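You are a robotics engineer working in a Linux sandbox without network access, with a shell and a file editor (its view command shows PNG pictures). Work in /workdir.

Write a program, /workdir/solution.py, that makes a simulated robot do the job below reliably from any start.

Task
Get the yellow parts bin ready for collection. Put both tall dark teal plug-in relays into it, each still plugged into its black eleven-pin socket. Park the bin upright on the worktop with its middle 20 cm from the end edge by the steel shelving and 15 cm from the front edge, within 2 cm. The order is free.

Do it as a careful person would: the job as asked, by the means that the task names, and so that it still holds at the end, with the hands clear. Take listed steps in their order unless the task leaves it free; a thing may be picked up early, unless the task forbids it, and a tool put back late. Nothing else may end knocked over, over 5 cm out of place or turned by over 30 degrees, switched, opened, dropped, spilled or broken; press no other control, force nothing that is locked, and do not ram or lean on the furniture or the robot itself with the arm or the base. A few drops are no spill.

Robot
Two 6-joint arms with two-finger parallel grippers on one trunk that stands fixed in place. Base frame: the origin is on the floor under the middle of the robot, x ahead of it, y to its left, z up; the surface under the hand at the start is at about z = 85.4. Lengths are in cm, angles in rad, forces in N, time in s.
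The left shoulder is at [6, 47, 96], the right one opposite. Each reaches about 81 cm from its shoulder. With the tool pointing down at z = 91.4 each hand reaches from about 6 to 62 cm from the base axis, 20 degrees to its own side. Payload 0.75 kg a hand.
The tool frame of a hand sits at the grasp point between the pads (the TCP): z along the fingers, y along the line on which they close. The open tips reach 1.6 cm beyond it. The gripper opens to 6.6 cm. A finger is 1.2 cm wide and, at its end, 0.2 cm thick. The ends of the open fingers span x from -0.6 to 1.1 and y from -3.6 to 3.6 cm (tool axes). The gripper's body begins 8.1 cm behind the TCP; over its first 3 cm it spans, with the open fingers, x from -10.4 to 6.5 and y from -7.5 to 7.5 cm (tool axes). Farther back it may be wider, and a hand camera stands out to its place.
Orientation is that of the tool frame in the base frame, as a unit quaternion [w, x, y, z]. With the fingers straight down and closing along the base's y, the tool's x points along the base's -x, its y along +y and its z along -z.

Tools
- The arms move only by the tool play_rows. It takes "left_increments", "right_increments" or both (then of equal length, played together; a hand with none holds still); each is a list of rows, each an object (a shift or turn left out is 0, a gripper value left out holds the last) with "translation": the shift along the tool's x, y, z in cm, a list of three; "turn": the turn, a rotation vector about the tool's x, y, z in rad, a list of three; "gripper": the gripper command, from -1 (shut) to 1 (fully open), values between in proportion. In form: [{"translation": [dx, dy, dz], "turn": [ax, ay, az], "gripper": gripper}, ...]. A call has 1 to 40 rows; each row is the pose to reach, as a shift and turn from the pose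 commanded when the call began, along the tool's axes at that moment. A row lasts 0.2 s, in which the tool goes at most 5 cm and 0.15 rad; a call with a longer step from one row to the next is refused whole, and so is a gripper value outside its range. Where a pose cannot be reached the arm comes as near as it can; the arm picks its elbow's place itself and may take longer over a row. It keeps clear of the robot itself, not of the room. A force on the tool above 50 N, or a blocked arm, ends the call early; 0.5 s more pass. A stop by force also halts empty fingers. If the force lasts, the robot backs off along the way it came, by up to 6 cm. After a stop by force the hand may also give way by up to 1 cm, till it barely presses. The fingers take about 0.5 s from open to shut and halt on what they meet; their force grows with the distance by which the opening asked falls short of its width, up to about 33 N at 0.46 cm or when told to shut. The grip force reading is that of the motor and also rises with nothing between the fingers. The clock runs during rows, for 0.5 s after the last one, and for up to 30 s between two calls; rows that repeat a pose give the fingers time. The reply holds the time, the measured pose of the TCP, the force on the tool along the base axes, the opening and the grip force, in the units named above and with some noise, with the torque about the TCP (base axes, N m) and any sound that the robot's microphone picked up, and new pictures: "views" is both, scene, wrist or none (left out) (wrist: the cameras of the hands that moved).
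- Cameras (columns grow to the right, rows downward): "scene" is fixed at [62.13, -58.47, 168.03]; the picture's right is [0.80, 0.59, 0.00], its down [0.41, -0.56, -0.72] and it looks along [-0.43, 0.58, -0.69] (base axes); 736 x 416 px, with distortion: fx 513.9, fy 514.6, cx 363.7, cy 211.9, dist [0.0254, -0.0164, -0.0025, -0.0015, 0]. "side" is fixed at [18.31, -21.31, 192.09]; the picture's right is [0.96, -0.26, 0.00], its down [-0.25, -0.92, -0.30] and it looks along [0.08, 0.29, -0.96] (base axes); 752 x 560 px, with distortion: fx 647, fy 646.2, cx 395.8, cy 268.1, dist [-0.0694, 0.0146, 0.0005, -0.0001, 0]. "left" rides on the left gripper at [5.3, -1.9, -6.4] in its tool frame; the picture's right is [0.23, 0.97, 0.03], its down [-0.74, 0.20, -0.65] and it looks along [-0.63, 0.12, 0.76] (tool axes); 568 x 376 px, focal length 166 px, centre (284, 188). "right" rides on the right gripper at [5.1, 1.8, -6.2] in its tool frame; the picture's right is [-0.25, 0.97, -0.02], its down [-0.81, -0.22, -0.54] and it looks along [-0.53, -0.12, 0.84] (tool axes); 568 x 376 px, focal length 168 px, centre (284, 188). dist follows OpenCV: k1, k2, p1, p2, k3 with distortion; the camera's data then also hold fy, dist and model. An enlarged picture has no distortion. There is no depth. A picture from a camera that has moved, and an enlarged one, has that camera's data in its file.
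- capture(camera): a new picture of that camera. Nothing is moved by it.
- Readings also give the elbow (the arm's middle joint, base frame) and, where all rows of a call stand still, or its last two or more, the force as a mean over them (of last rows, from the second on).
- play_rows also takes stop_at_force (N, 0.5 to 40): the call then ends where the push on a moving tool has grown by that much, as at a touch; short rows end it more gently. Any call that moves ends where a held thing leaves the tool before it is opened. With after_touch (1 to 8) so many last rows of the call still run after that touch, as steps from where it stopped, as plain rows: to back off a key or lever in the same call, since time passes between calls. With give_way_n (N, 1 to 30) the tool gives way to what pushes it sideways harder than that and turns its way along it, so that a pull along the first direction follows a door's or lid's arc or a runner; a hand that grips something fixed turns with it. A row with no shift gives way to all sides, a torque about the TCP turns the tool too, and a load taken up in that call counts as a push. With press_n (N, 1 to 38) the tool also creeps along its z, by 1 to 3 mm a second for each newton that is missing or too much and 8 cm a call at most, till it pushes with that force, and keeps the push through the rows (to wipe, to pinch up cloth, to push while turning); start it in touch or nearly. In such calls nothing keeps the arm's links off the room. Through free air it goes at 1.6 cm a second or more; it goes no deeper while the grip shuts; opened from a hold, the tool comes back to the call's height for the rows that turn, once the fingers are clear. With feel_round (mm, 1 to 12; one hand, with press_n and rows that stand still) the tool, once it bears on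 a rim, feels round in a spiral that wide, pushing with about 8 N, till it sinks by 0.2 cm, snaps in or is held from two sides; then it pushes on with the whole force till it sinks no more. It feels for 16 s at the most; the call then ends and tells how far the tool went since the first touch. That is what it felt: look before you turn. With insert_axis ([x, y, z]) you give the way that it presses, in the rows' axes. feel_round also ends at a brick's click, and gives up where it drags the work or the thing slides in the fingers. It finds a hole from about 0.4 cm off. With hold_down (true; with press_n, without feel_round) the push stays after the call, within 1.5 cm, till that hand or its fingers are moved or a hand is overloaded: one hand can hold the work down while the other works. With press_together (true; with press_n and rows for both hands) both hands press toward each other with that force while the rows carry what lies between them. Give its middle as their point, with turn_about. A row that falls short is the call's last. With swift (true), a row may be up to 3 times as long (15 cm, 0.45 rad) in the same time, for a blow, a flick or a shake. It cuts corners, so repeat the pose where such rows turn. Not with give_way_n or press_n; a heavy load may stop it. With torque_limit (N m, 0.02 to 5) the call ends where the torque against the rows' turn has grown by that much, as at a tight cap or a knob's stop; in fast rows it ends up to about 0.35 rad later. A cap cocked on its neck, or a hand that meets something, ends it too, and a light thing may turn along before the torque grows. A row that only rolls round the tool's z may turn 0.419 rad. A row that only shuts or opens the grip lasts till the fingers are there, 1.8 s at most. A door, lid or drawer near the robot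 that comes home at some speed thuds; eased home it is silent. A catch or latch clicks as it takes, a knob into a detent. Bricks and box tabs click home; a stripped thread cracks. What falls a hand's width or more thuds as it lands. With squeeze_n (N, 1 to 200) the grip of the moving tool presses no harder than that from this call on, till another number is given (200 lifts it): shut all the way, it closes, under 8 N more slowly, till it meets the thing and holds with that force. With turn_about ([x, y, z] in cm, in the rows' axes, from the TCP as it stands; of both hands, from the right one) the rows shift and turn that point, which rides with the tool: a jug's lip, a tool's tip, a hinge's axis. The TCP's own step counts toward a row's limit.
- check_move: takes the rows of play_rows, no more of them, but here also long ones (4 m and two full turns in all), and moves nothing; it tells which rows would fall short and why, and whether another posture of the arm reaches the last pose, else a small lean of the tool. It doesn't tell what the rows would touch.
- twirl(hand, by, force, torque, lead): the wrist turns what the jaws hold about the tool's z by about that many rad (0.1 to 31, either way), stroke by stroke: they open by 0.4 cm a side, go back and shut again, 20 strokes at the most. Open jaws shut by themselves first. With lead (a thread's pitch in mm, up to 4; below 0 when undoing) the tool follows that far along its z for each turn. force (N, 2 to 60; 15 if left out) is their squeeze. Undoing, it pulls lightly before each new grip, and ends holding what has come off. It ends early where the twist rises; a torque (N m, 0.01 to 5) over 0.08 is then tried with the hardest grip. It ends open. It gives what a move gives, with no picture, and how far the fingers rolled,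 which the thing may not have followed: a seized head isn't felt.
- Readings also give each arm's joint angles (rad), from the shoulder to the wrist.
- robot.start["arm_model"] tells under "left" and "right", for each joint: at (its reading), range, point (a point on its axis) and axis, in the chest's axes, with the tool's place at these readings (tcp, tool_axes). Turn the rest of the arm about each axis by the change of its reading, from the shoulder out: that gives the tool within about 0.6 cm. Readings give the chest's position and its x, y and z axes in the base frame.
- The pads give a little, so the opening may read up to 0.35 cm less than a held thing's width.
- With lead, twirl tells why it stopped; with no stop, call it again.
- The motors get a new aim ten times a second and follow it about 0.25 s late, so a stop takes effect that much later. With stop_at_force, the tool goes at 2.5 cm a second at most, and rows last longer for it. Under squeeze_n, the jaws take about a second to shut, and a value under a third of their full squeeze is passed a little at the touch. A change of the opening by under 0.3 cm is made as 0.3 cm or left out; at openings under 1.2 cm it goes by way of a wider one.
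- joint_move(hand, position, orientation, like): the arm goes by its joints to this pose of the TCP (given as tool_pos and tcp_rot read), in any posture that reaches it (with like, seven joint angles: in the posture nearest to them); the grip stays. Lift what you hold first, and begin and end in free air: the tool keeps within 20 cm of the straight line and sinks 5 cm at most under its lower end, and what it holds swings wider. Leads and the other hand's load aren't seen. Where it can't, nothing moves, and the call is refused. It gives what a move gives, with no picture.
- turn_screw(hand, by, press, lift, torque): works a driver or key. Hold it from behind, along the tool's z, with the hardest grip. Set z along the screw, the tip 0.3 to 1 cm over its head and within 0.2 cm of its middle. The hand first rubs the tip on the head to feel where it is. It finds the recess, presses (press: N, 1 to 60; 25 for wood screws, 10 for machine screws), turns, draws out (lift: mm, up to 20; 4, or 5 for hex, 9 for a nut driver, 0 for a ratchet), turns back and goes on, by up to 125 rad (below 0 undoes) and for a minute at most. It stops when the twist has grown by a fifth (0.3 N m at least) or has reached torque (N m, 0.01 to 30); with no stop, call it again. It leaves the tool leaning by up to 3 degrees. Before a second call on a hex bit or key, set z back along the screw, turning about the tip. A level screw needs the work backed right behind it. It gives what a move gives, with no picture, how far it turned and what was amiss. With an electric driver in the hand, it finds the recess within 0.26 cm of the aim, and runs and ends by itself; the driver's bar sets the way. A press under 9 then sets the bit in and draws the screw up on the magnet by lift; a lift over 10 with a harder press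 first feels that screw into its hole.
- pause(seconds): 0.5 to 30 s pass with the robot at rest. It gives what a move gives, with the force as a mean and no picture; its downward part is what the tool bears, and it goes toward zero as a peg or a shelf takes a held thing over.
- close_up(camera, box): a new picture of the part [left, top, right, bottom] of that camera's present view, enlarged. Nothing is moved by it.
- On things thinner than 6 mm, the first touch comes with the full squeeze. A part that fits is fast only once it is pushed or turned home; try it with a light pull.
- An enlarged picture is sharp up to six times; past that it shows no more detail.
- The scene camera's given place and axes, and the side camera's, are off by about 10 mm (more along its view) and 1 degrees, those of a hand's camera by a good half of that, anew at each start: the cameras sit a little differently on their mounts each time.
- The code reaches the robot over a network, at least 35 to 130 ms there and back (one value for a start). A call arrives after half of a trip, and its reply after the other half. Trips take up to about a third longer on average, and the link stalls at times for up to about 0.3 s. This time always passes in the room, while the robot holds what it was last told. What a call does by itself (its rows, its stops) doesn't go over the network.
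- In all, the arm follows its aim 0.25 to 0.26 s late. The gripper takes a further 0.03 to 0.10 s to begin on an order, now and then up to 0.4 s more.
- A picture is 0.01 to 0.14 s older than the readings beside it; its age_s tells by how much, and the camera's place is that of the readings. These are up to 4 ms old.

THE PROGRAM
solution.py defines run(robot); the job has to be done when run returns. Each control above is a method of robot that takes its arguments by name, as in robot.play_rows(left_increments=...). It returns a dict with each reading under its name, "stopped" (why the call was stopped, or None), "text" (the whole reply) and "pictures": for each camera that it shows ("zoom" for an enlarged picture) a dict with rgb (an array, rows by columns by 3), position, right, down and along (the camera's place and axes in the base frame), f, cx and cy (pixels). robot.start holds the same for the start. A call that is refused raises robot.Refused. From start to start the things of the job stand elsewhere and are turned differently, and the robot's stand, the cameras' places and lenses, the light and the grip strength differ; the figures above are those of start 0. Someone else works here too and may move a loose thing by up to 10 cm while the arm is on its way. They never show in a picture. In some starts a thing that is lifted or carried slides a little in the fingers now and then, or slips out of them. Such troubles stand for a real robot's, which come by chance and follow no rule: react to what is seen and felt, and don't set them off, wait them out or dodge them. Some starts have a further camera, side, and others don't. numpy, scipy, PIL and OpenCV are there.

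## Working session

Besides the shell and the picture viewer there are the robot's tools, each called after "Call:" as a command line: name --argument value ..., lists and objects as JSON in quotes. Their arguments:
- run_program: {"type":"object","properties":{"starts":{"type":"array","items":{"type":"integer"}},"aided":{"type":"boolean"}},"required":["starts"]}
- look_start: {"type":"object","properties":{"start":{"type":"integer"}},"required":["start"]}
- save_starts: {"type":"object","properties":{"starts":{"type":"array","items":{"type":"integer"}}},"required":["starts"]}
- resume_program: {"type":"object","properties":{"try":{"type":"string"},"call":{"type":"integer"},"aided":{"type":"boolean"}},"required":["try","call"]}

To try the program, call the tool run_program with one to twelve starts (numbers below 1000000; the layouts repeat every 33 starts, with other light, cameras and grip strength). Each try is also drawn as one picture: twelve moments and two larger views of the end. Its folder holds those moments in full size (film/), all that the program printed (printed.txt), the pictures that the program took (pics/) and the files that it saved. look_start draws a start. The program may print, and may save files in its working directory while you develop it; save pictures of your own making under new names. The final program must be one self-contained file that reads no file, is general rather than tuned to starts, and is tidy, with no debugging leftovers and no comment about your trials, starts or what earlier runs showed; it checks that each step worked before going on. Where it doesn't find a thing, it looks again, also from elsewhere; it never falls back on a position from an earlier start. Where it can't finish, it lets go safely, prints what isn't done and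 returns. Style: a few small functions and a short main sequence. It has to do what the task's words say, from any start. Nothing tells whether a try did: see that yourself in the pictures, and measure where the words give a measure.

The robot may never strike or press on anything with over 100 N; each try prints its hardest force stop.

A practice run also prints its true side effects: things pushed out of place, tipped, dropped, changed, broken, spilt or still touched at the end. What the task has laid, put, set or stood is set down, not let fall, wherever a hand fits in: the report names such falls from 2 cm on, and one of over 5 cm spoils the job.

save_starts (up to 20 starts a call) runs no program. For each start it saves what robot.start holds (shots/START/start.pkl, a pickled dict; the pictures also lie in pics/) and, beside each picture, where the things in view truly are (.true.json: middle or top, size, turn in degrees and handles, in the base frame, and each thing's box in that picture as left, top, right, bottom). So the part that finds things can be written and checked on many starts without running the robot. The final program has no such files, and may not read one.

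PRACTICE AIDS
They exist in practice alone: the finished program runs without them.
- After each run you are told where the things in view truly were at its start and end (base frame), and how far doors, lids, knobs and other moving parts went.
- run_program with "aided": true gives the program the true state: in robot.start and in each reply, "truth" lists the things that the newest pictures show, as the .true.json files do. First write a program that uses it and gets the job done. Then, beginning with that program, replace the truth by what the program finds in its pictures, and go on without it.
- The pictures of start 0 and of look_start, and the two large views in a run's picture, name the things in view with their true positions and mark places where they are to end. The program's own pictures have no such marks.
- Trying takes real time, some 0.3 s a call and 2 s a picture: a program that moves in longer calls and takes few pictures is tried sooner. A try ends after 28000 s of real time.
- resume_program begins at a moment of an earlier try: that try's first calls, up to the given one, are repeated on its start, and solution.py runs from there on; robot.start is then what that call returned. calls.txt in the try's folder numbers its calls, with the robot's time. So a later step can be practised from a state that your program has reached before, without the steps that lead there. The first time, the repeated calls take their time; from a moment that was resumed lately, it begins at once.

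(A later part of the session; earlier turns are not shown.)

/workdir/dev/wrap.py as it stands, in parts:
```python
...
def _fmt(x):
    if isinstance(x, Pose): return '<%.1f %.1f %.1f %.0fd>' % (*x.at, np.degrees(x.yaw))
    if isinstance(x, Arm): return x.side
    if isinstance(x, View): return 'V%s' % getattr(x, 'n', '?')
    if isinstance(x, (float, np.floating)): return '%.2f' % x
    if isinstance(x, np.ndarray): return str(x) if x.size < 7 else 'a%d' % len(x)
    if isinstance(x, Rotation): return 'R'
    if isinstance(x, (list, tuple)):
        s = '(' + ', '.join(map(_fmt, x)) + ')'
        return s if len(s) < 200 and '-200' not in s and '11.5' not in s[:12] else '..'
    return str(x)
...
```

```bash
cd /workdir && cut -c1-260 runs/007_start1/out.txt
```

```text
   1 3.2 r [26.12, -28.09, 111.91] gap 6.61 0.1 Fz 7.8
      T ('elev', [28.9, -16.9, 85.8], -92.0, 0) ('part', [35.7, 11.1, 90.9], -92.0, 0) ('elev', [28.7, -21.0, 85.8], -92.0, 0)
   2 4.7 l [27.17, 13.75, 114.27] gap 6.61 0.2 Fz 11.7
   4 7.3 l [27.13, 25.89, 117.47] gap 6.61 0.1 Fz 8.3
* camera_shift (left, (V0, V3, V5)) -> [ 0.47  0.17 -0.72] cpu0.0
   6 10.5 r [35.88, -14.18, 110.67] gap 6.61 0.1 Fz -11.2
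   8 12.6 r [30.35, -11.42, 109.8] gap 6.61 0.1 Fz 2.7
* camera_shift (right, (V0, V7, V9)) -> [ 0.43 -0.01 -0.21] cpu0.0
   10 15.8 r [25.86, -28.25, 112.79] gap 6.61 0.1 Fz 4.5
   11 17.9 l [26.54, 26.61, 117.4] gap 6.61 0.0 Fz -3.9
   13 20.3 l [26.61, 36.81, 115.96] gap 6.61 0.1 Fz 8.7
   15 23.1 l [24.46, 22.47, 116.31] gap 6.61 0.0 Fz -9.9
   17 26.1 l [23.05, 7.18, 116.39] gap 6.61 0.0 Fz -16.4
* fit_shapes .. -> ((<23.2 48.9 84.2 -3d>, <35.4 10.3 84.2 -2d>), 0.81) cpu0.5
* survey (left, <24.3 46.3 85.2 -6d>) -> (<23.2 48.9 84.2 -3d>, <35.4 10.3 84.2 -2d>) cpu0.8
   19 30.1 l [35.75, 16.96, 108.57] gap 6.61 0.2 Fz 8.1
* fit_shapes ((V20), (((.., ..), ((11.40, -7.40, 7), (11.70, 7.40, 12.50)), ((-11.70, 7.10, 7), (11.60, 7.40, 12.50)), ((-11.70, -7.40, 7), (11.60, -7.10, 12.50)))), (<35.6 9.8 84.2 -6d>), ((a381)), 2) -> ((<34.9 10.8 84.4 -6d>), 1.00) cpu0.0
   21 32.2 l [35.73, 18.08, 101.32] gap 6.61 0.0 Fz 3.9
* fit_shapes ((V22), (((.., ..), ((11.40, -7.40, 7), (11.70, 7.40, 12.50)), ((-11.70, 7.10, 7), (11.60, 7.40, 12.50)), ((-11.70, -7.40, 7), (11.60, -7.10, 12.50)))), (<35.1 10.1 84.4 -9d>), ((a406)), 2) -> ((<34.8 10.9 84.5 -5d>), 0.99) cpu0.0
   23 35.9 l [35.42, 18.32, 96.77] gap 6.61 0.0 Fz 3.7 stop_at_force
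   24 37.3 l [35.48, 18.27, 96.14] gap 6.61 0.0 Fz 6.3 stop_at_force
   25 38.8 l [35.4, 18.19, 96.02] gap 0.28 33.3 Fz 5.5
      T ('part', [35.7, 11.3, 90.9], -92.0, 0)
* pinch_bin (left, <35.4 10.3 84.2 -2d>) -> <34.8 10.9 84.5 -5d> cpu0.4
   26 40.0 l [35.29, 18.31, 96.59] gap 0.28 33.1 Fz -5.1
      T ('part', [35.6, 11.5, 91.2], -92.0, 2)
   27 44.8 l [37.61, 35.17, 96.49] gap 0.28 33.5 Fz -1.6
      T ('part', [37.9, 28.3, 91.2], -91.0, 2)
   28 46.1 l [37.49, 35.47, 96.47] gap 0.28 33.5 Fz 2.0
      T ('part', [37.8, 28.6, 91.2], -90.0, 2)
   29 47.5 l [37.45, 35.59, 95.91] gap 0.28 32.8 Fz 7.8
      T ('part', [37.8, 28.6, 90.9], -90.0, 0)
   30 49.0 l [37.43, 35.63, 95.83] gap 6.58 0.0 Fz 0.7
   31 51.0 l [37.51, 35.65, 102.69] gap 6.58 0.1 Fz -8.2
   32 52.5 l [37.51, 35.71, 105.26] gap 6.58 0.1 Fz -7.2
   33 55.3 l [25.94, 39.96, 115.63] gap 6.58 0.1 Fz -7.8
   35 58.2 l [24.55, 24.84, 115.79] gap 6.58 0.0 Fz -9.5
   37 60.9 l [24.57, 9.74, 115.3] gap 6.58 0.1 Fz -13.6
* fit_shapes .. -> ((<24.0 48.8 83.9 -4d>, <37.9 27.7 83.9 -2d>), 0.79) cpu0.6
* survey (left, <23.2 48.9 84.2 -3d>) -> (<24.0 48.8 83.9 -4d>, <37.9 27.7 83.9 -2d>) cpu0.9
   39 65.6 l [39.77, 27.4, 111.43] gap 6.58 0.1 Fz -10.2
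* fit_shapes ((V40), (((.., ..), ((11.40, -7.40, 7), (11.70, 7.40, 12.50)), ((-11.70, 7.10, 7), (11.60, 7.40, 12.50)), ((-11.70, -7.40, 7), (11.60, -7.10, 12.50)))), (<38.4 27.5 83.9 -6d>), ((a442)), 2) -> ((<37.7 28.4 84.2 -4d>), 0.98) cpu0.1
* look_into_bin (left, <37.9 27.7 83.9 -2d>) -> (<37.7 28.4 84.2 -4d>, 0, [33.15 28.66 84.57]) cpu0.2
   41 68.2 r [28.88, -23.07, 109.7] gap 6.61 0.1 Fz -5.4
* top_candidates (V42, [ 29.28 -22.51  92.05], 20) -> ((0.94, <28.6 -20.1 93.1 -5d>), (0.96, <28.9 -16.1 93.5 -5d>), (0.42, <39.9 -26.6 93.7 90d>), (0.43, <29.7 -19.2 90.9 113d>)) cpu0.6
* find_relay (left, right, <24.0 48.8 83.9 -4d>, <37.7 28.4 84.2 -4d>) -> <28.9 -16.1 93.5 -5d> cpu0.6
* hand_over_plan (left, right, <24.0 48.8 83.9 -4d>, <28.9 -16.1 93.5 -5d>) -> (<30.8 0.3 92.0 -4d>, 0) cpu0.0
   43 73.3 r [28.94, -16.02, 104.4] gap 6.61 0.1 Fz -1.1
* top_candidates (V44, [ 28.89 -16.08  93.45], 12) -> ((0.93, <28.1 -20.1 92.6 -5d>), (0.95, <28.5 -16.1 93.0 -6d>), (0.34, <23.7 -11.7 91.8 -34d>), (0.26, <38.8 -9.0 93.1 89d>)) cpu0.5
   45 75.8 r [28.73, -15.56, 97.35] gap 6.61 0.0 Fz 6.8
* top_candidates (V46, [ 28.49 -16.06  93.  ], 12) -> ((0.91, <28.2 -20.4 92.1 -5d>), (0.93, <28.5 -16.4 92.7 -6d>), (0.39, <35.6 -18.9 93.5 -17d>), (0.24, <39.2 -17.4 91.3 101d>)) cpu0.5
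   47 80.2 r [28.45, -16.34, 91.02] gap 6.61 0.0 Fz 5.3 stop_at_force
   48 81.5 r [28.43, -16.37, 90.94] gap 3.39 33.2 Fz 8.5
      T ('elev', [28.8, -16.9, 85.8], -92.0, 0)
* take_relay (right, <28.9 -16.1 93.5 -5d>, 0) -> <28.5 -16.4 92.7 -6d> cpu1.1
   49 83.5 r [28.2, -16.66, 93.77] gap 3.39 33.1 Fz -10.1
      T ('elev', [28.5, -17.3, 88.7], -93.0, 2) ('elev', [28.7, -21.0, 85.8], -93.0, 0)
   50 84.9 r [28.52, -16.24, 95.43] gap 3.39 32.6 Fz -9.7
      T ('elev', [28.8, -16.9, 90.3], -93.0, 2)
   51 87.8 r [30.99, 0.25, 96.79] gap 3.39 32.6 Fz -8.4
      T ('elev', [31.3, -0.3, 91.6], -92.0, 0)
   52 89.6 r [31.0, 0.31, 92.83] gap 3.39 32.9 Fz 4.6
      T ('elev', [31.4, -0.2, 87.7], -91.0, 1)
   53 91.9 r [31.04, 0.37, 90.98] gap 3.39 33.7 Fz 16.8 press_n insert_axis
      T ('elev', [31.4, -0.2, 85.8], -91.0, 0)
   54 94.1 r [31.03, 0.37, 90.98] gap 3.39 32.7 Fz 13.1 press_n insert_axis
   55 95.4 r [31.04, 0.36, 90.79] gap 4.97 0.1 Fz 6.2
* set_down (right, 90.94) -> True cpu0.0
   56 96.6 r [31.04, 0.36, 90.75] gap 6.58 0.0 Fz 5.0
   57 98.2 r [31.04, 0.48, 95.14] gap 6.58 0.1 Fz -6.9
   58 100.5 r [30.15, -1.17, 104.41] gap 6.58 0.0 Fz -9.7
   59 104.5 r [26.14, -28.06, 112.85] gap 6.58 0.1 Fz 5.9
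   60 105.8 r [25.94, -28.13, 112.32] gap 6.58 0.1 Fz 9.0
   61 110.6 l [30.78, 1.35, 105.31] gap 6.58 0.0 Fz -6.7
   62 112.1 l [30.65, 0.16, 103.35] gap 6.58 0.0 Fz 0.7
* top_candidates (V63, [30.78  0.25 92.05], 12) -> ((0.94, <30.8 -0.8 92.7 -5d>), (0.34, <31.1 0.8 91.6 172d>), (0.25, <37.5 -9.5 93.5 -121d>), (0.28, <41.3 8.4 90.2 106d>)) cpu0.5
   64 114.5 l [30.91, -0.99, 95.93] gap 6.58 0.1 Fz 5.8
* top_candidates (V65, [30.8  -0.84 92.72], 12) -> ((0.90, <31.0 -0.7 92.5 -4d>), (0.22, <36.3 -9.7 93.1 -96d>), (0.28, <39.0 -13.7 90.8 -62d>), (0.21, <38.7 -11.3 90.6 172d>)) cpu0.5
   66 118.3 l [30.8, -0.79, 90.84] gap 6.58 0.0 Fz 3.4 stop_at_force
   67 119.5 l [30.8, -0.73, 90.77] gap 3.39 33.1 Fz 5.9
      T ('elev', [31.2, -0.2, 85.8], -91.0, 0)
* take_relay (left, <30.8 0.3 92.0 -4d>, 0) -> <31.0 -0.7 92.5 -4d> cpu1.1
   68 121.5 l [30.89, -0.65, 93.87] gap 3.39 33.1 Fz -7.9
      T ('elev', [31.2, 0.0, 89.0], -91.0, 1)
   69 124.0 l [29.71, 1.69, 107.54] gap 3.39 32.5 Fz -14.7
      T ('elev', [30.0, 2.2, 102.6], -90.0, 1)
   70 125.2 l [29.73, 1.54, 104.51] gap 3.39 33.0 Fz 7.9
      T ('elev', [30.0, 2.2, 99.6], -90.0, 1)
   71 126.5 l [29.44, 2.06, 107.96] gap 3.39 32.8 Fz -14.7
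      T ('elev', [29.8, 2.5, 103.0], -90.0, 1)
   72 131.1 l [33.26, 28.54, 105.8] gap 3.39 33.1 Fz 4.2
      T ('elev', [33.5, 29.1, 101.0], -1.0, 3)
   73 134.4 l [33.23, 28.59, 93.46] gap 3.39 32.8 Fz 5.7
      T ('elev', [33.5, 29.1, 88.7], -2.0, 4)
   74 136.6 l [33.27, 28.56, 91.88] gap 3.36 33.1 Fz 4.8 press_n insert_axis
      T ('elev', [33.5, 29.0, 87.1], -2.0, 4)
   75 138.9 l [33.36, 28.46, 91.12] gap 3.36 32.4 Fz 9.9 press_n insert_axis
      T ('elev', [33.6, 28.9, 86.4], -2.0, 4)
   76 141.1 l [33.36, 28.45, 91.12] gap 3.36 33.1 Fz 10.6 press_n insert_axis
   77 142.3 l [33.26, 28.5, 90.99] gap 4.97 0.1 Fz 7.0
      T ('elev', [33.6, 28.9, 86.2], -1.0, 0)
* set_down (left, 91.17) -> True cpu0.0
   78 143.4 l [33.25, 28.5, 90.99] gap 4.97 0.0 Fz 6.0
   79 145.0 l [32.93, 28.69, 94.93] gap 4.97 0.1 Fz -7.3
   80 146.3 l [33.21, 28.49, 96.29] gap 4.97 0.0 Fz -9.1
   81 148.1 l [33.34, 28.45, 103.78] gap 4.97 0.0 Fz -8.3
   82 149.8 l [33.33, 28.45, 103.93] gap 6.58 0.1 Fz -7.5
   83 151.0 l [33.38, 28.42, 105.09] gap 6.58 0.0 Fz -7.6
   84 153.2 l [39.61, 28.2, 112.49] gap 6.58 0.1 Fz -10.6
* fit_shapes ((V85), (((.., ..), ((11.40, -7.40, 7), (11.70, 7.40, 12.50)), ((-11.70, 7.10, 7), (11.60, 7.40, 12.50)), ((-11.70, -7.40, 7), (11.60, -7.10, 12.50)))), (<38.6 27.3 84.2 -6d>), ((a439)), 2) -> ((<37.7 28.3 84.3 -4d>), 0.94) cpu0.1
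* look_into_bin (left, <37.7 28.4 84.2 -4d>) -> (<37.7 28.3 84.3 -4d>, 1, [42.06 28.03 84.71]) cpu0.2
   86 155.7 r [28.9, -22.88, 109.64] gap 6.58 0.1 Fz -6.9
* top_candidates (V87, [ 29.28 -22.51  92.05], 20) -> ((0.94, <28.5 -20.1 93.1 -6d>), (0.40, <40.0 -26.5 93.6 90d>), (0.39, <32.0 -35.2 91.9 94d>), (0.36, <30.1 -19.2 89.7 108d>)) cpu0.5
* find_relay (left, right, <24.0 48.8 83.9 -4d>, <37.7 28.3 84.3 -4d>) -> <28.5 -20.1 93.1 -6d> cpu0.5
* hand_over_plan (left, right, <24.0 48.8 83.9 -4d>, <28.5 -20.1 93.1 -6d>) -> (<30.8 0.3 92.0 -4d>, 0) cpu0.0
   88 160.8 r [28.69, -19.85, 104.35] gap 6.58 0.1 Fz 6.5
* top_candidates (V89, [ 28.53 -20.11  93.08], 12) -> ((0.94, <28.3 -20.2 92.9 -5d>), (0.30, <39.6 -10.8 89.9 -139d>), (0.30, <34.9 -26.7 90.8 -47d>), (0.34, <36.4 -28.1 89.9 26d>)) cpu0.5
   90 163.3 r [28.37, -20.16, 96.89] gap 6.58 0.1 Fz 6.5
* top_candidates (V91, [ 28.27 -20.19  92.9 ], 12) -> ((0.87, <28.3 -20.6 92.7 -6d>), (0.35, <25.4 -8.0 91.5 83d>), (0.27, <35.3 -21.8 94.0 -141d>), (0.29, <34.1 -15.5 93.7 -132d>)) cpu0.5
   92 167.4 r [28.28, -20.25, 90.99] gap 6.58 0.0 Fz 6.1 stop_at_force
   93 169.1 r [28.25, -20.27, 90.92] gap 3.36 33.3 Fz 10.2
      T ('elev', [28.5, -21.0, 85.8], -93.0, 0)
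* take_relay (right, <28.5 -20.1 93.1 -6d>, 0) -> <28.3 -20.6 92.7 -6d> cpu1.0
   94 171.2 r [28.0, -20.59, 93.78] gap 3.36 33.1 Fz -11.5
      T ('elev', [28.2, -21.5, 88.7], -93.0, 2)
   95 172.6 r [28.34, -20.32, 95.24] gap 3.36 32.7 Fz -10.4
      T ('elev', [28.6, -21.2, 90.2], -93.0, 2)
   96 175.8 r [31.01, 0.28, 96.8] gap 3.36 33.1 Fz -8.0
      T ('elev', [31.4, -0.5, 91.7], -91.0, 1)
   97 177.7 r [30.96, 0.46, 92.7] gap 3.36 33.1 Fz 5.1
      T ('elev', [31.3, -0.3, 87.6], -91.0, 1)
   98 179.9 r [30.99, 0.5, 90.98] gap 3.36 32.9 Fz 16.0 press_n insert_axis
      T ('elev', [31.4, -0.3, 85.8], -91.0, 0)
   99 182.2 r [30.99, 0.5, 90.98] gap 3.36 33.4 Fz 13.8 press_n insert_axis
   100 183.4 r [31.01, 0.52, 90.68] gap 4.97 0.1 Fz 5.3
* set_down (right, 90.92) -> True cpu0.0
   101 184.6 r [31.01, 0.52, 90.66] gap 6.58 0.1 Fz 4.7
   102 186.3 r [30.94, 0.45, 94.79] gap 6.58 0.1 Fz -5.6
   103 187.5 r [30.94, 0.45, 96.23] gap 6.58 0.0 Fz -6.8
   104 189.6 r [30.21, -1.13, 104.92] gap 6.58 0.1 Fz -8.8
   105 193.6 r [26.05, -27.86, 112.51] gap 6.58 0.1 Fz 6.7
   106 194.8 r [25.91, -28.14, 112.22] gap 6.58 0.0 Fz 8.1
   107 199.5 l [30.56, 1.37, 105.26] gap 6.58 0.2 Fz -11.7
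   108 200.9 l [30.78, 0.31, 103.49] gap 6.58 0.0 Fz 2.1
* top_candidates (V109, [30.78  0.25 92.05], 12) -> ((0.94, <30.7 -1.1 92.6 -5d>), (0.35, <31.0 0.8 92.0 172d>), (0.27, <41.0 8.4 90.7 107d>), (0.27, <35.2 -10.3 88.9 -147d>)) cpu0.5
   110 203.4 l [30.82, -1.13, 96.33] gap 6.58 0.1 Fz 5.7
* top_candidates (V111, [30.7  -1.06 92.64], 12) -> ((0.89, <30.9 -0.8 92.6 -3d>), (0.28, <36.4 -9.4 92.7 -146d>), (0.27, <36.5 -10.4 92.7 -97d>), (0.29, <27.4 -1.5 92.3 25d>)) cpu0.5
   112 207.3 l [30.69, -1.08, 90.89] gap 6.58 0.1 Fz 4.5 stop_at_force
   113 208.6 l [30.7, -1.08, 90.79] gap 3.39 32.8 Fz 2.7
      T ('elev', [31.1, -0.3, 85.8], -91.0, 0)
* take_relay (left, <30.8 0.3 92.0 -4d>, 0) -> <30.9 -0.8 92.6 -3d> cpu1.1
   114 210.6 l [30.67, -0.82, 93.85] gap 3.39 33.2 Fz -8.4
      T ('elev', [31.0, 0.0, 89.0], -91.0, 1)
   115 213.2 l [29.47, 1.57, 106.91] gap 3.39 32.9 Fz -13.3
      T ('elev', [29.8, 2.3, 102.0], -90.0, 0)
   116 217.9 l [42.28, 27.66, 105.37] gap 3.39 32.5 Fz 5.1
      T ('elev', [42.0, 28.1, 100.6], -1.0, 2)
   117 219.1 l [41.94, 28.02, 105.95] gap 3.39 33.0 Fz -7.9
      T ('elev', [41.7, 28.5, 101.2], -1.0, 2)
   118 222.3 l [41.91, 28.11, 94.46] gap 3.39 32.7 Fz 4.9
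      T ('elev', [41.8, 28.5, 89.7], -2.0, 2)
   119 223.8 l [41.97, 28.08, 92.71] gap 3.39 33.0 Fz 5.3
      T ('elev', [41.8, 28.5, 87.9], -2.0, 2)
   120 226.0 l [42.06, 28.02, 91.04] gap 3.39 32.9 Fz 15.0 press_n insert_axis
      T ('elev', [41.9, 28.4, 86.3], -2.0, 2)
   121 228.2 l [42.06, 28.0, 91.04] gap 3.39 33.0 Fz 11.7 press_n insert_axis
   122 229.5 l [42.06, 28.01, 90.92] gap 4.97 0.1 Fz 4.5
      T ('elev', [41.9, 28.4, 86.2], -2.0, 0)
* set_down (left, 91.19) -> True cpu0.0
   123 230.6 l [42.06, 28.01, 90.92] gap 4.97 0.1 Fz 4.2
   124 232.2 l [41.66, 28.26, 94.7] gap 4.97 0.1 Fz -7.8
   125 233.5 l [42.1, 28.01, 96.43] gap 4.97 0.0 Fz -8.8
   126 235.5 l [42.33, 27.96, 103.74] gap 4.97 0.1 Fz -7.7
   127 236.7 l [42.35, 27.92, 103.99] gap 6.58 0.0 Fz -8.2
   128 238.0 l [42.36, 27.93, 105.0] gap 6.58 0.0 Fz -8.1
   129 239.8 l [39.79, 28.38, 112.33] gap 6.58 0.0 Fz -9.7
* fit_shapes ((V130), (((.., ..), ((11.40, -7.40, 7), (11.70, 7.40, 12.50)), ((-11.70, 7.10, 7), (11.60, 7.40, 12.50)), ((-11.70, -7.40, 7), (11.60, -7.10, 12.50)))), (<38.4 27.2 84.3 -6d>), ((a438)), 2) -> ((<37.7 28.4 84.4 -4d>), 0.96) cpu0.1
* look_into_bin (left, <37.7 28.3 84.3 -4d>) -> (<37.7 28.4 84.4 -4d>, 2, [37.48 28.42 84.82]) cpu0.2
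   131 243.2 l [26.55, 39.45, 115.49] gap 6.58 0.1 Fz 8.0
   133 246.0 l [24.75, 25.21, 114.99] gap 6.58 0.0 Fz -8.3
   135 248.9 l [24.69, 9.4, 115.23] gap 6.58 0.1 Fz -14.4
* fit_shapes .. -> ((<24.1 48.4 84.0 -4d>, <37.9 27.4 84.0 -2d>), 0.80) cpu0.4
* survey (left, <24.0 48.8 83.9 -4d>) -> (<24.1 48.4 84.0 -4d>, <37.9 27.4 84.0 -2d>) cpu0.7
```

View /workdir/runs/007_start1/film.png

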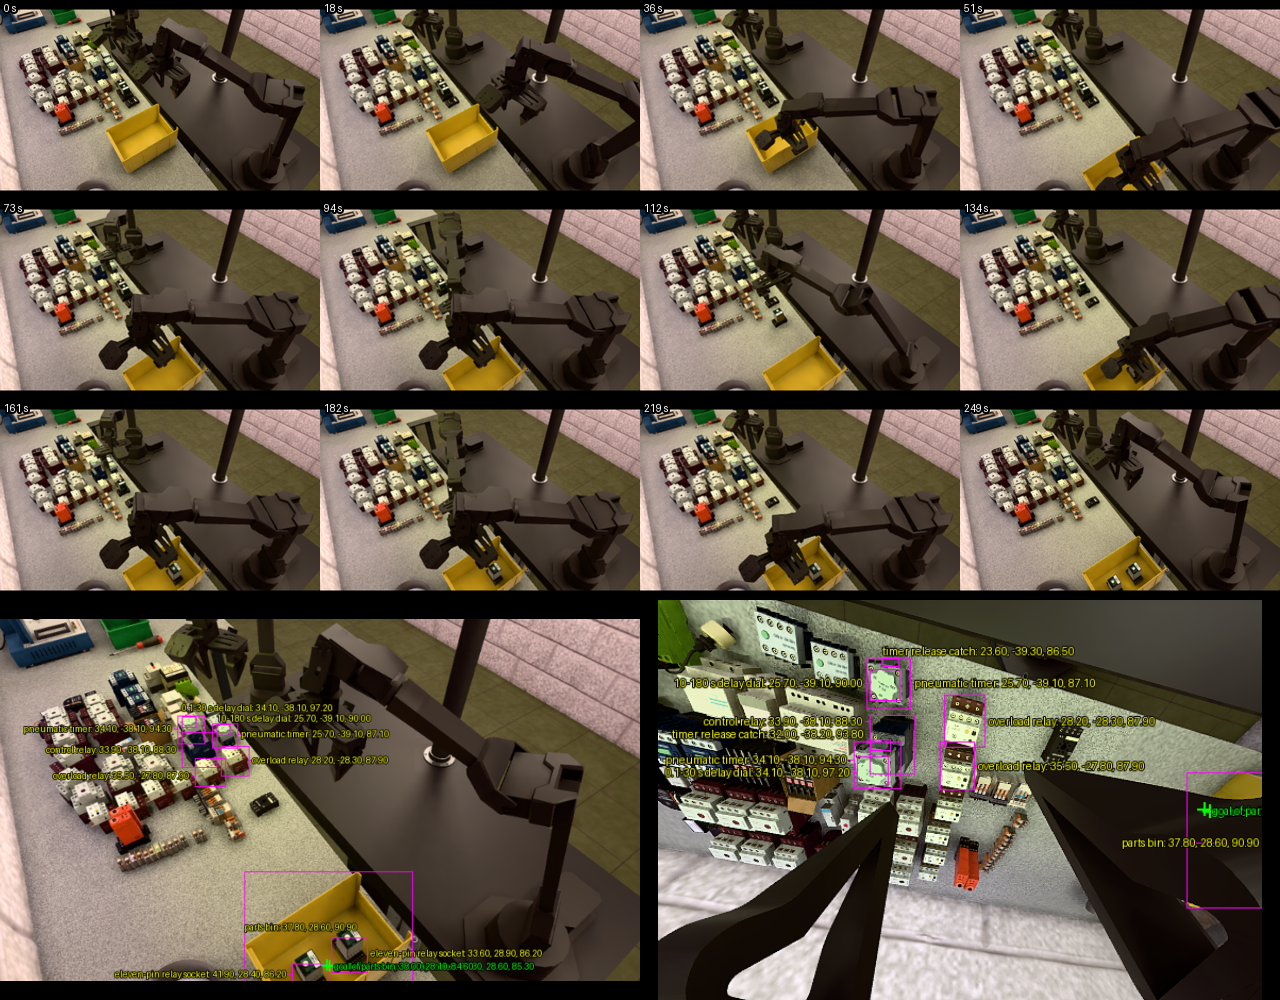

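```bash
cd /workdir && sed -i "s/and '11.5' not in s\[:12\]/and '11.40' not in s/" dev/wrap.py && sed -E 's/\(\(\(\.\., .*12\.50\)\)\)\), //' runs/007_start2/out.txt | cut -c1-230 | grep -v "gap 6.58 0\.[0-9] Fz [-0-9.]*$"
```

```text
   1 3.0 r [26.1, -27.86, 111.95] gap 6.61 0.0 Fz 9.6
      T ('elev', [35.1, -24.3, 87.1], -96.0, 0) ('part', [39.6, 9.4, 92.2], -96.0, 0) ('elev', [34.6, -28.4, 87.1], -96.0, 0)
   2 4.8 l [27.08, 13.6, 114.34] gap 6.61 0.1 Fz 13.9
   4 7.3 l [27.21, 26.15, 117.49] gap 6.61 0.1 Fz 10.4
* camera_shift (left, (V0, V3, V5)) -> [-0.11  0.21 -0.37] cpu0.0
   6 10.2 r [35.85, -14.5, 110.56] gap 6.61 0.1 Fz -11.0
   8 12.2 r [30.36, -11.4, 109.79] gap 6.61 0.1 Fz 8.6
* camera_shift (right, (V0, V7, V9)) -> [-1.52 -1.17  0.8 ] cpu0.0
   10 15.4 r [25.91, -28.03, 112.85] gap 6.61 0.1 Fz 6.2
   11 17.4 l [26.53, 26.64, 117.34] gap 6.61 0.0 Fz -14.7
   13 19.9 l [35.98, 33.03, 116.05] gap 6.61 0.1 Fz -11.7
   15 22.5 l [33.82, 18.5, 116.34] gap 6.61 0.0 Fz -16.2
   17 25.0 l [28.37, 7.98, 116.35] gap 6.61 0.0 Fz -21.6
* fit_shapes .. -> ((<34.3 41.8 85.5 -6d>, <39.9 9.0 85.5 -6d>), 0.84) cpu0.7
* survey (left, <34.9 42.5 85.2 -10d>) -> (<34.3 41.8 85.5 -6d>, <39.9 9.0 85.5 -6d>) cpu1.0
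   19 28.8 l [40.38, 16.1, 110.92] gap 6.61 0.0 Fz -2.1
* fit_shapes ((V20), (<39.7 9.5 85.5 -6d>), ((a349)), 2) -> ((<39.6 9.3 85.6 -7d>), 1.00) cpu0.0
   21 31.1 l [40.78, 16.21, 101.29] gap 6.61 0.1 Fz 6.7
      T ('part', [48.3, 9.2, 92.2], -95.0, 0)
   22 32.3 l [40.4, 16.61, 102.2] gap 6.61 0.1 Fz -9.6
      T ('part', [48.6, 9.2, 92.2], -95.0, 0)
* fit_shapes ((V23), (<49.2 8.5 85.6 -9d>), ((a643)), 2) -> ((<48.7 9.0 85.4 -7d>), 1.00) cpu0.1
   24 33.9 l [40.37, 16.7, 105.68] gap 6.61 0.0 Fz -10.7
   25 36.1 l [49.22, 16.38, 111.93] gap 6.61 0.1 Fz -16.7
   26 37.3 l [49.92, 16.05, 108.92] gap 6.61 0.1 Fz 16.5
   27 38.4 l [49.25, 16.54, 111.14] gap 6.61 0.0 Fz -14.2
* fit_shapes ((V28), (<49.0 9.0 85.4 -9d>), ((a318)), 2) -> ((<48.8 9.3 85.5 -7d>), 1.00) cpu0.0
   29 40.6 l [49.61, 16.38, 102.21] gap 6.61 0.1 Fz 7.8
* fit_shapes ((V30), (<49.7 8.8 85.5 -9d>), ((a356)), 2) -> ((<48.7 9.1 85.6 -7d>), 0.96) cpu0.1
   31 44.1 l [49.51, 16.46, 97.13] gap 6.61 0.0 Fz 4.0 stop_at_force
   32 45.5 l [49.5, 16.47, 97.05] gap 0.27 26.0 Fz 2.8
      T ('part', [48.6, 9.4, 92.2], -96.0, 0)
* pinch_bin (left, <39.9 9.0 85.5 -6d>) -> <48.7 9.1 85.6 -7d> cpu0.8
   33 46.7 l [49.3, 16.66, 97.7] gap 0.27 25.8 Fz -12.0
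      T ('part', [48.3, 9.8, 92.6], -96.0, 2)
   34 48.3 l [47.16, 16.76, 97.82] gap 0.27 26.3 Fz -0.3
      T ('part', [46.3, 9.9, 92.6], -95.0, 3)
   35 49.5 l [46.73, 16.77, 97.86] gap 0.27 26.4 Fz 0.9
      T ('part', [45.9, 9.9, 92.6], -95.0, 3)
   36 52.9 l [47.68, 27.39, 98.44] gap 0.27 26.1 Fz 1.9
      T ('part', [46.8, 20.2, 92.2], -95.0, 0)
   37 54.1 l [47.89, 27.83, 98.45] gap 0.27 25.3 Fz 0.2
      T ('part', [47.0, 20.7, 92.2], -95.0, 0)
   38 55.6 l [47.95, 27.85, 98.38] gap 0.27 26.0 Fz 16.3
      T ('part', [47.1, 20.7, 92.2], -95.0, 0)
   39 57.9 l [47.96, 27.87, 98.39] gap 6.57 0.0 Fz 0.3
   40 59.6 l [47.93, 28.02, 102.99] gap 6.57 0.0 Fz -10.0
   41 61.0 l [48.03, 27.99, 105.14] gap 6.57 0.1 Fz -9.9
   42 63.8 l [36.73, 32.47, 116.75] gap 6.57 0.0 Fz -11.7
   44 66.4 l [34.51, 17.99, 117.72] gap 6.57 0.1 Fz -19.7
   46 68.7 l [29.33, 9.22, 116.52] gap 6.57 0.1 Fz -21.6
* fit_shapes .. -> ((<34.4 43.1 85.2 -7d>, <47.7 20.9 85.2 -6d>), 0.79) cpu0.6
* survey (left, <34.3 41.8 85.5 -6d>) -> (<34.4 43.1 85.2 -7d>, <47.7 20.9 85.2 -6d>) cpu0.9
   48 73.6 l [48.31, 27.84, 110.18] gap 6.57 0.1 Fz -16.0
* fit_shapes ((V49), (<47.5 20.6 85.2 -6d>), ((a367)), 2) -> ((<47.2 20.8 85.4 -6d>), 1.00) cpu0.0
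   50 75.6 l [48.37, 27.77, 101.33] gap 6.57 0.0 Fz 6.5
   51 76.8 l [47.87, 27.99, 102.12] gap 6.57 0.2 Fz -8.2
* fit_shapes ((V52), (<47.3 20.5 85.4 -9d>), ((a387)), 2) -> ((<46.9 20.7 85.5 -7d>), 1.00) cpu0.0
   53 78.3 l [47.93, 27.97, 101.72] gap 6.57 0.1 Fz 6.7 stop_at_force stopped in row 4 (left hand): the force on the tool changed by as much as was asked; the commanded pose now lies on the row's line, as far along as the tool got
* pinch_bin (left, <47.7 20.9 85.2 -6d>) -> None cpu0.4
   54 79.3 l [47.97, 27.98, 101.22] gap 6.57 0.0 Fz 6.4
   55 80.7 l [47.68, 28.09, 104.24] gap 6.57 0.0 Fz -9.6
   56 83.8 l [36.38, 33.72, 116.85] gap 6.57 0.1 Fz 3.6
   58 86.5 l [34.01, 19.27, 117.01] gap 6.57 0.1 Fz -16.8
   60 88.7 l [29.9, 8.84, 116.13] gap 6.57 0.0 Fz -21.9
* fit_shapes .. -> ((<34.9 43.6 85.2 -8d>, <47.9 20.9 85.2 -7d>), 0.75) cpu0.8
* survey (left, <34.4 43.1 85.2 -7d>) -> (<34.9 43.6 85.2 -8d>, <47.9 20.9 85.2 -7d>) cpu1.0
   62 93.8 l [48.84, 27.96, 110.78] gap 6.57 0.1 Fz -16.7
* fit_shapes ((V63), (<47.4 20.8 85.2 -6d>), ((a356)), 2) -> ((<47.3 20.9 85.3 -6d>), 1.00) cpu0.0
   64 96.0 l [48.66, 27.98, 101.24] gap 6.57 0.1 Fz 6.6
   65 97.2 l [48.13, 28.16, 102.29] gap 6.57 0.1 Fz -3.3
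* fit_shapes ((V66), (<46.7 21.0 85.3 -6d>), ((a374)), 2) -> ((<46.9 20.7 85.5 -7d>), 1.00) cpu0.0
   67 98.7 l [48.09, 28.09, 102.08] gap 6.57 0.0 Fz 1.4 stop_at_force stopped in row 4 (left hand): the force on the tool changed by as much as was asked; the commanded pose now lies on the row's line, as far along as the tool got
* pinch_bin (left, <47.9 20.9 85.2 -7d>) -> None cpu0.4
   68 99.7 l [48.02, 28.08, 101.72] gap 6.57 0.1 Fz 7.3
   69 101.0 l [47.88, 28.06, 103.97] gap 6.57 0.1 Fz -10.2
   70 102.2 l [47.84, 28.11, 105.4] gap 6.57 0.0 Fz -10.4
   71 105.0 l [36.7, 34.07, 116.7] gap 6.57 0.0 Fz 7.8
   73 107.6 l [34.21, 19.83, 116.86] gap 6.57 0.1 Fz -16.3
   75 110.1 l [30.02, 8.89, 116.15] gap 6.57 0.1 Fz -21.9
* fit_shapes .. -> ((<34.6 43.7 85.1 -7d>, <47.8 21.1 85.1 -6d>), 0.79) cpu0.5
* survey (left, <34.9 43.6 85.2 -8d>) -> (<34.6 43.7 85.1 -7d>, <47.8 21.1 85.1 -6d>) cpu0.8
   77 114.9 l [48.57, 28.17, 110.61] gap 6.57 0.0 Fz -16.0
* fit_shapes ((V78), (<47.9 20.8 85.1 -6d>), ((a354)), 2) -> ((<47.2 20.9 85.3 -6d>), 1.00) cpu0.1
   79 117.1 l [48.68, 28.11, 101.13] gap 6.57 0.0 Fz 6.8
   80 118.3 l [48.01, 28.1, 102.14] gap 6.57 0.0 Fz -7.4
* fit_shapes ((V81), (<47.6 20.4 85.3 -9d>), ((a378)), 2) -> ((<47.0 20.7 85.4 -7d>), 1.00) cpu0.0
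   82 119.8 l [48.02, 28.0, 101.72] gap 6.57 0.1 Fz 5.9 stop_at_force stopped in row 4 (left hand): the force on the tool changed by as much as was asked; the commanded pose now lies on the row's line, as far along as the tool got
* pinch_bin (left, <47.8 21.1 85.1 -6d>) -> None cpu0.4
   83 120.8 l [47.95, 27.96, 101.22] gap 6.57 0.0 Fz 7.3
   84 122.2 l [47.74, 28.05, 104.24] gap 6.57 0.1 Fz -9.8
   85 125.2 l [36.5, 34.22, 116.9] gap 6.57 0.1 Fz 11.9
   87 127.8 l [34.11, 19.85, 116.68] gap 6.57 0.0 Fz -16.8
   89 130.2 l [30.13, 8.97, 116.11] gap 6.57 0.1 Fz -21.1
* fit_shapes .. -> ((<34.2 43.7 85.1 -7d>, <47.6 21.2 85.1 -6d>), 0.77) cpu0.5
* survey (left, <34.6 43.7 85.1 -7d>) -> (<34.2 43.7 85.1 -7d>, <47.6 21.2 85.1 -6d>) cpu0.8
   91 134.4 l [44.61, 23.81, 112.89] gap 6.57 0.1 Fz -20.0
* fit_shapes ((V92), (<47.6 20.4 85.1 -6d>), ((a506)), 2) -> ((<47.2 20.4 85.3 -6d>), 0.98) cpu0.1
* look_into_bin (left, <47.6 21.2 85.1 -6d>) -> (<47.2 20.4 85.3 -6d>, 0, [42.58 20.9  85.74]) cpu0.2
   93 137.1 r [36.4, -22.77, 110.23] gap 6.61 0.0 Fz -11.1
* top_candidates (V94, [ 36.66 -22.71  93.18], 20) -> ((0.95, <34.4 -27.0 93.9 -8d>), (0.97, <35.0 -23.0 94.2 -8d>), (0.41, <34.6 -35.3 92.2 30d>), (0.30, <40.2 -6.7 91.1 138d>)) cpu0.6
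* find_relay (left, right, <34.2 43.7 85.1 -7d>, <47.2 20.4 85.3 -6d>) -> <35.0 -23.0 94.2 -8d> cpu0.6
* hand_over_plan (left, right, <34.2 43.7 85.1 -7d>, <35.0 -23.0 94.2 -8d>) -> (<38.5 1.9 93.2 -7d>, 0.20) cpu0.0
   95 142.1 r [35.4, -22.75, 104.34] gap 6.61 0.1 Fz 4.4
   96 143.3 r [34.99, -23.07, 104.91] gap 6.61 0.0 Fz -3.8
* top_candidates (V97, [ 34.97 -23.02  94.21], 12) -> ((0.94, <34.9 -23.5 94.3 -8d>), (0.26, <37.8 -26.3 92.7 -122d>), (0.23, <39.3 -26.9 96.6 82d>), (0.26, <44.0 -14.6 95.7 88d>)) cpu0.6
   98 145.8 r [34.7, -23.54, 99.29] gap 6.61 0.0 Fz 4.7
   99 146.9 r [34.94, -23.53, 98.91] gap 6.61 0.0 Fz 7.0
* top_candidates (V100, [ 34.94 -23.48  94.27], 12) -> ((0.94, <34.9 -23.7 94.1 -7d>), (0.23, <45.6 -13.1 93.6 77d>), (0.20, <44.8 -12.8 93.5 149d>), (0.23, <33.2 -24.1 95.3 -4d>)) cpu0.6
   101 151.3 r [35.02, -23.62, 92.43] gap 6.61 0.1 Fz 5.9 stop_at_force
   102 152.6 r [35.07, -23.58, 92.37] gap 3.38 26.2 Fz 6.1
      T ('elev', [35.2, -24.3, 87.1], -96.0, 0)
* take_relay (right, <35.0 -23.0 94.2 -8d>, 0.20) -> <34.9 -23.7 94.1 -7d> cpu1.2
   103 154.6 r [34.66, -23.81, 94.96] gap 3.38 26.0 Fz -11.6
      T ('elev', [34.6, -24.7, 89.7], -96.0, 2)
   104 156.2 r [35.14, -23.46, 96.9] gap 3.38 26.2 Fz -10.7
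      T ('elev', [35.1, -24.4, 91.7], -96.0, 2)
   105 158.3 r [35.98, -18.91, 98.37] gap 0.0 19.9 Fz -2.9 stopped in row 5 (right hand): the held thing left the tool; the commanded pose is now the measured one
      T ('elev', [34.9, -21.4, 88.1], -96.0, 69)
   106 159.6 r [35.97, -18.91, 98.37] gap 6.57 0.0 Fz -1.8
   107 161.4 r [35.98, -18.79, 103.93] gap 6.57 0.1 Fz -7.7
   108 162.6 r [35.98, -18.8, 105.19] gap 6.57 0.0 Fz -8.0
   109 165.8 r [26.27, -27.96, 113.22] gap 6.57 0.1 Fz 5.7
   110 167.0 l [44.49, 23.24, 112.1] gap 6.57 0.1 Fz 1.0
* fit_shapes ((V111), (<47.7 20.7 85.3 -6d>), ((a515)), 2) -> ((<47.1 20.3 85.5 -6d>), 0.98) cpu0.0
* look_into_bin (left, <47.2 20.4 85.3 -6d>) -> (<47.1 20.3 85.5 -6d>, 0, [42.55 20.83 85.91]) cpu0.2
   112 169.7 r [35.96, -23.18, 110.69] gap 6.57 0.1 Fz -9.5
* top_candidates (V113, [ 36.66 -22.71  93.18], 20) -> ((0.94, <34.4 -27.1 93.9 -7d>), (0.47, <48.9 -34.0 89.0 97d>), (0.40, <34.6 -35.3 92.1 30d>), (0.34, <47.2 -33.2 93.3 -112d>)) cpu0.6
* find_relay (left, right, <34.2 43.7 85.1 -7d>, <47.1 20.3 85.5 -6d>) -> <34.4 -27.1 93.9 -7d> cpu0.6
* hand_over_plan (left, right, <34.2 43.7 85.1 -7d>, <34.4 -27.1 93.9 -7d>) -> (<38.5 1.9 93.2 -7d>, 0.20) cpu0.0
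   114 174.7 r [34.94, -26.7, 104.17] gap 6.57 0.0 Fz 5.1
* top_candidates (V115, [ 34.4  -27.06  93.89], 12) -> ((0.93, <34.5 -27.6 94.2 -7d>), (0.29, <33.9 -26.3 92.2 -121d>), (0.19, <44.0 -26.8 95.2 -12d>), (0.28, <31.7 -14.4 92.0 -157d>)) cpu0.5
   116 177.1 r [34.33, -27.65, 98.47] gap 6.57 0.0 Fz 3.2
* top_candidates (V117, [ 34.49 -27.61  94.16], 12) -> ((0.94, <34.5 -27.9 94.2 -8d>), (0.28, <38.9 -24.7 93.1 10d>), (0.21, <44.4 -17.8 93.9 76d>), (0.24, <42.5 -19.0 94.8 -127d>)) cpu0.5
   118 181.1 r [34.57, -27.98, 93.33] gap 6.57 0.1 Fz 6.9 stop_at_force
   119 182.5 r [34.56, -27.99, 92.55] gap 6.57 0.1 Fz 7.6 stop_at_force
   120 183.7 r [34.56, -27.88, 92.54] gap 3.38 25.9 Fz 6.3
* take_relay (right, <34.4 -27.1 93.9 -7d>, 0.20) -> <34.5 -27.9 94.2 -8d> cpu1.0
   121 185.6 r [34.13, -28.09, 95.36] gap 3.38 25.7 Fz -11.5
      T ('elev', [34.0, -28.8, 90.0], -96.0, 2)
   122 187.0 r [34.61, -27.83, 97.04] gap 3.38 25.4 Fz -10.6
      T ('elev', [34.5, -28.5, 91.6], -96.0, 2)
   123 191.2 r [38.92, 1.73, 98.3] gap 3.38 25.8 Fz -9.7
      T ('elev', [37.3, -2.3, 88.1], -102.0, 71) ('elev', [39.4, 0.9, 93.0], -95.0, 1)
   124 192.9 r [39.23, 2.28, 97.87] gap 3.42 26.3 Fz 31.6
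      T ('elev', [37.7, -1.0, 88.1], -102.0, 71) ('elev', [39.8, 2.0, 92.6], -94.0, 6)
   125 194.6 r [39.43, 1.96, 96.85] gap 3.5 26.2 Fz -7.9 stops so far: 1, the hardest at 50 N stopped in row 6 (right hand): the force on the tool passed its limit at 50 N (the readings are from after the stop); the commanded pose
      T ('elev', [38.0, 0.9, 88.0], -100.0, 75) ('elev', [39.8, 2.8, 91.9], -96.0, 20)
   126 196.8 r [39.57, 2.3, 96.59] gap 3.5 26.1 Fz 8.7 press_n insert_axis stops so far: 1, the hardest at 50 N
      T ('elev', [38.1, 1.2, 88.0], -100.0, 75) ('elev', [40.0, 3.1, 91.7], -96.0, 21)
   127 198.0 r [39.5, 2.17, 96.47] gap 4.98 0.1 Fz -2.2 stops so far: 1, the hardest at 50 N
      T ('elev', [37.0, 0.2, 87.8], 71.0, 90) ('elev', [39.7, 2.9, 90.3], -106.0, 12)
* set_down (right, 92.54) -> True cpu0.0
   128 199.2 r [39.52, 2.1, 96.17] gap 6.61 0.1 Fz 0.7 stops so far: 1, the hardest at 50 N
      T ('elev', [37.0, 0.2, 87.8], 70.0, 90) ('elev', [39.8, 2.8, 90.3], -107.0, 18)
   129 200.3 r [39.41, 1.96, 96.68] gap 6.57 0.0 Fz -7.9 stops so far: 1, the hardest at 50 N
      T ('elev', [40.0, 2.8, 90.2], -109.0, 15)
   130 202.3 r [38.49, 0.79, 105.62] gap 6.57 0.1 Fz -12.9 stops so far: 1, the hardest at 50 N
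      T ('elev', [36.9, 0.2, 87.8], 71.0, 91) ('elev', [42.4, 2.2, 89.2], -98.0, 103)
   131 206.7 r [26.26, -27.65, 111.73] gap 6.57 0.0 Fz 5.7 stops so far: 1, the hardest at 50 N
   132 207.8 r [25.98, -28.11, 112.07] gap 6.57 0.1 Fz 2.2 stops so far: 1, the hardest at 50 N
   133 212.4 l [36.58, 4.81, 104.43] gap 6.57 0.0 Fz -3.7 stops so far: 1, the hardest at 50 N
* top_candidates (V134, [38.48  1.93 93.18], 12) -> ((0.30, <42.2 0.5 93.9 -112d>), (0.21, <45.2 1.3 92.7 169d>), (0.27, <46.9 0.1 92.0 -106d>), (0.25, <32.4 0.2 92.7 -148d>)) cpu0.5
* top_candidates (V135, [38.48  1.93 93.18], 14) -> ((0.29, <45.1 1.5 93.0 170d>), (0.27, <47.1 -0.0 91.7 -107d>), (0.31, <42.2 0.4 93.7 -112d>), (0.27, <27.9 2.0 92.0 73d>)) cpu0.4
* take_relay (left, <38.5 1.9 93.2 -7d>, 0) -> None cpu0.9
   136 214.6 l [36.6, 4.77, 104.38] gap 4.98 0.2 Fz -13.9 stops so far: 1, the hardest at 50 N
   137 216.6 l [36.58, 4.73, 104.36] gap 6.57 0.0 Fz 11.0 stops so far: 1, the hardest at 50 N
   138 221.2 l [43.93, 23.0, 111.96] gap 6.57 0.0 Fz -8.5 stops so far: 1, the hardest at 50 N
* fit_shapes ((V139), (<47.6 20.7 85.5 -6d>), ((a496)), 2) -> ((<47.0 20.4 85.6 -6d>), 1.00) cpu0.1
* look_into_bin (left, <47.1 20.3 85.5 -6d>) -> (<47.0 20.4 85.6 -6d>, 0, [42.41 20.88 85.98]) cpu0.2
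   140 223.8 r [36.12, -23.01, 110.82] gap 6.57 0.1 Fz -10.2 stops so far: 1, the hardest at 50 N
* top_candidates (V141, [ 36.66 -22.71  93.18], 20) -> ((0.36, <34.6 -35.4 91.6 24d>), (0.35, <34.4 -34.8 88.8 172d>), (0.29, <33.5 -36.3 90.3 -70d>), (0.30, <46.5 -32.9 93.4 -7d>)) cpu0.5
   142 226.7 r [26.65, -27.78, 111.67] gap 6.57 0.1 Fz 6.3 stops so far: 1, the hardest at 50 N
   143 230.1 r [35.43, -8.93, 110.92] gap 6.57 0.1 Fz -16.1 stops so far: 1, the hardest at 50 N
* top_candidates (V144, [38.71 -4.83 93.18], 20) -> ((0.40, <60.0 -21.2 87.9 -9d>), (0.25, <54.5 -20.2 91.0 170d>), (0.21, <31.6 -4.0 91.5 -45d>), (0.19, <32.1 -2.4 93.3 -157d>)) cpu0.5
   145 234.0 r [26.11, -27.61, 111.45] gap 6.57 0.0 Fz 7.4 stops so far: 1, the hardest at 50 N
   146 236.8 r [33.81, -42.91, 110.37] gap 6.57 0.0 Fz -7.3 stops so far: 1, the hardest at 50 N
* top_candidates (V147, [ 34.38 -42.58  93.18], 20) -> ((0.43, <42.6 -33.0 93.2 -13d>), (0.32, <55.1 -42.0 89.6 96d>), (0.39, <44.9 -47.6 94.7 -103d>), (0.37, <35.9 -61.1 93.5 -72d>)) cpu0.5
   148 240.1 r [26.24, -28.22, 112.39] gap 6.57 0.0 Fz -10.9 stops so far: 1, the hardest at 50 N
   149 242.7 l [38.38, 11.35, 111.34] gap 6.57 0.1 Fz -12.7 stops so far: 1, the hardest at 50 N
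* top_candidates (V150, [40.31  9.08 93.18], 20) -> ((0.28, <34.7 28.6 90.4 -62d>), (0.16, <34.3 -3.9 90.5 -23d>), (0.28, <32.6 5.7 95.1 -23d>), (0.26, <47.3 -0.3 88.8 -182d>)) cpu0.5
   151 246.4 l [26.24, 27.59, 111.47] gap 6.57 0.1 Fz 7.9 stops so far: 1, the hardest at 50 N
   152 249.4 r [42.6, -23.13, 110.4] gap 6.57 0.1 Fz -13.0 stops so far: 1, the hardest at 50 N
* top_candidates (V153, [ 42.62 -23.4   93.18], 20) -> ((0.39, <45.7 -29.0 91.9 76d>), (0.42, <56.7 -23.3 95.7 152d>), (0.26, <33.1 -37.1 89.0 -65d>), (0.30, <34.5 -36.6 89.5 26d>)) cpu0.5
   154 252.9 r [26.58, -27.78, 111.57] gap 6.57 0.1 Fz 6.8 stops so far: 1, the hardest at 50 N
   155 256.0 r [38.61, -11.89, 110.96] gap 6.57 0.1 Fz -15.5 stops so far: 1, the hardest at 50 N
* top_candidates (V156, [44.67 -5.51 93.18], 20) -> ((0.29, <57.4 -20.8 94.2 146d>), (0.26, <55.4 -20.5 92.1 166d>), (0.29, <65.0 -23.5 88.2 -184d>), (0.35, <42.5 -19.0 95.4 -172d>)) cpu0.5
   157 259.8 r [26.29, -27.52, 111.48] gap 6.57 0.1 Fz 6.9 stops so far: 1, the hardest at 50 N
   158 263.2 r [39.87, -43.53, 110.37] gap 6.57 0.1 Fz -9.5 stops so far: 1, the hardest at 50 N
* top_candidates (V159, [ 40.34 -43.27  93.18], 20) -> ((0.52, <51.4 -47.1 97.0 99d>), (0.35, <43.4 -33.1 93.1 -15d>), (0.36, <57.2 -50.8 89.4 77d>), (0.41, <56.7 -38.2 92.4 18d>)) cpu0.5
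   160 266.9 r [26.48, -27.94, 111.85] gap 6.57 0.1 Fz 4.5 stops so far: 1, the hardest at 50 N
   161 270.1 l [40.69, 13.83, 110.99] gap 6.57 0.1 Fz -18.2 stops so far: 1, the hardest at 50 N
* top_candidates (V162, [46.27  8.4  93.18], 20) -> ((0.17, <50.3 6.2 93.8 -72d>), (0.16, <51.2 -1.8 88.1 84d>), (0.19, <68.0 -1.6 89.5 30d>), (0.21, <68.9 20.8 89.3 81d>)) cpu0.5
   163 273.8 l [26.32, 27.66, 111.36] gap 6.57 0.0 Fz 8.7 stops so far: 1, the hardest at 50 N
```

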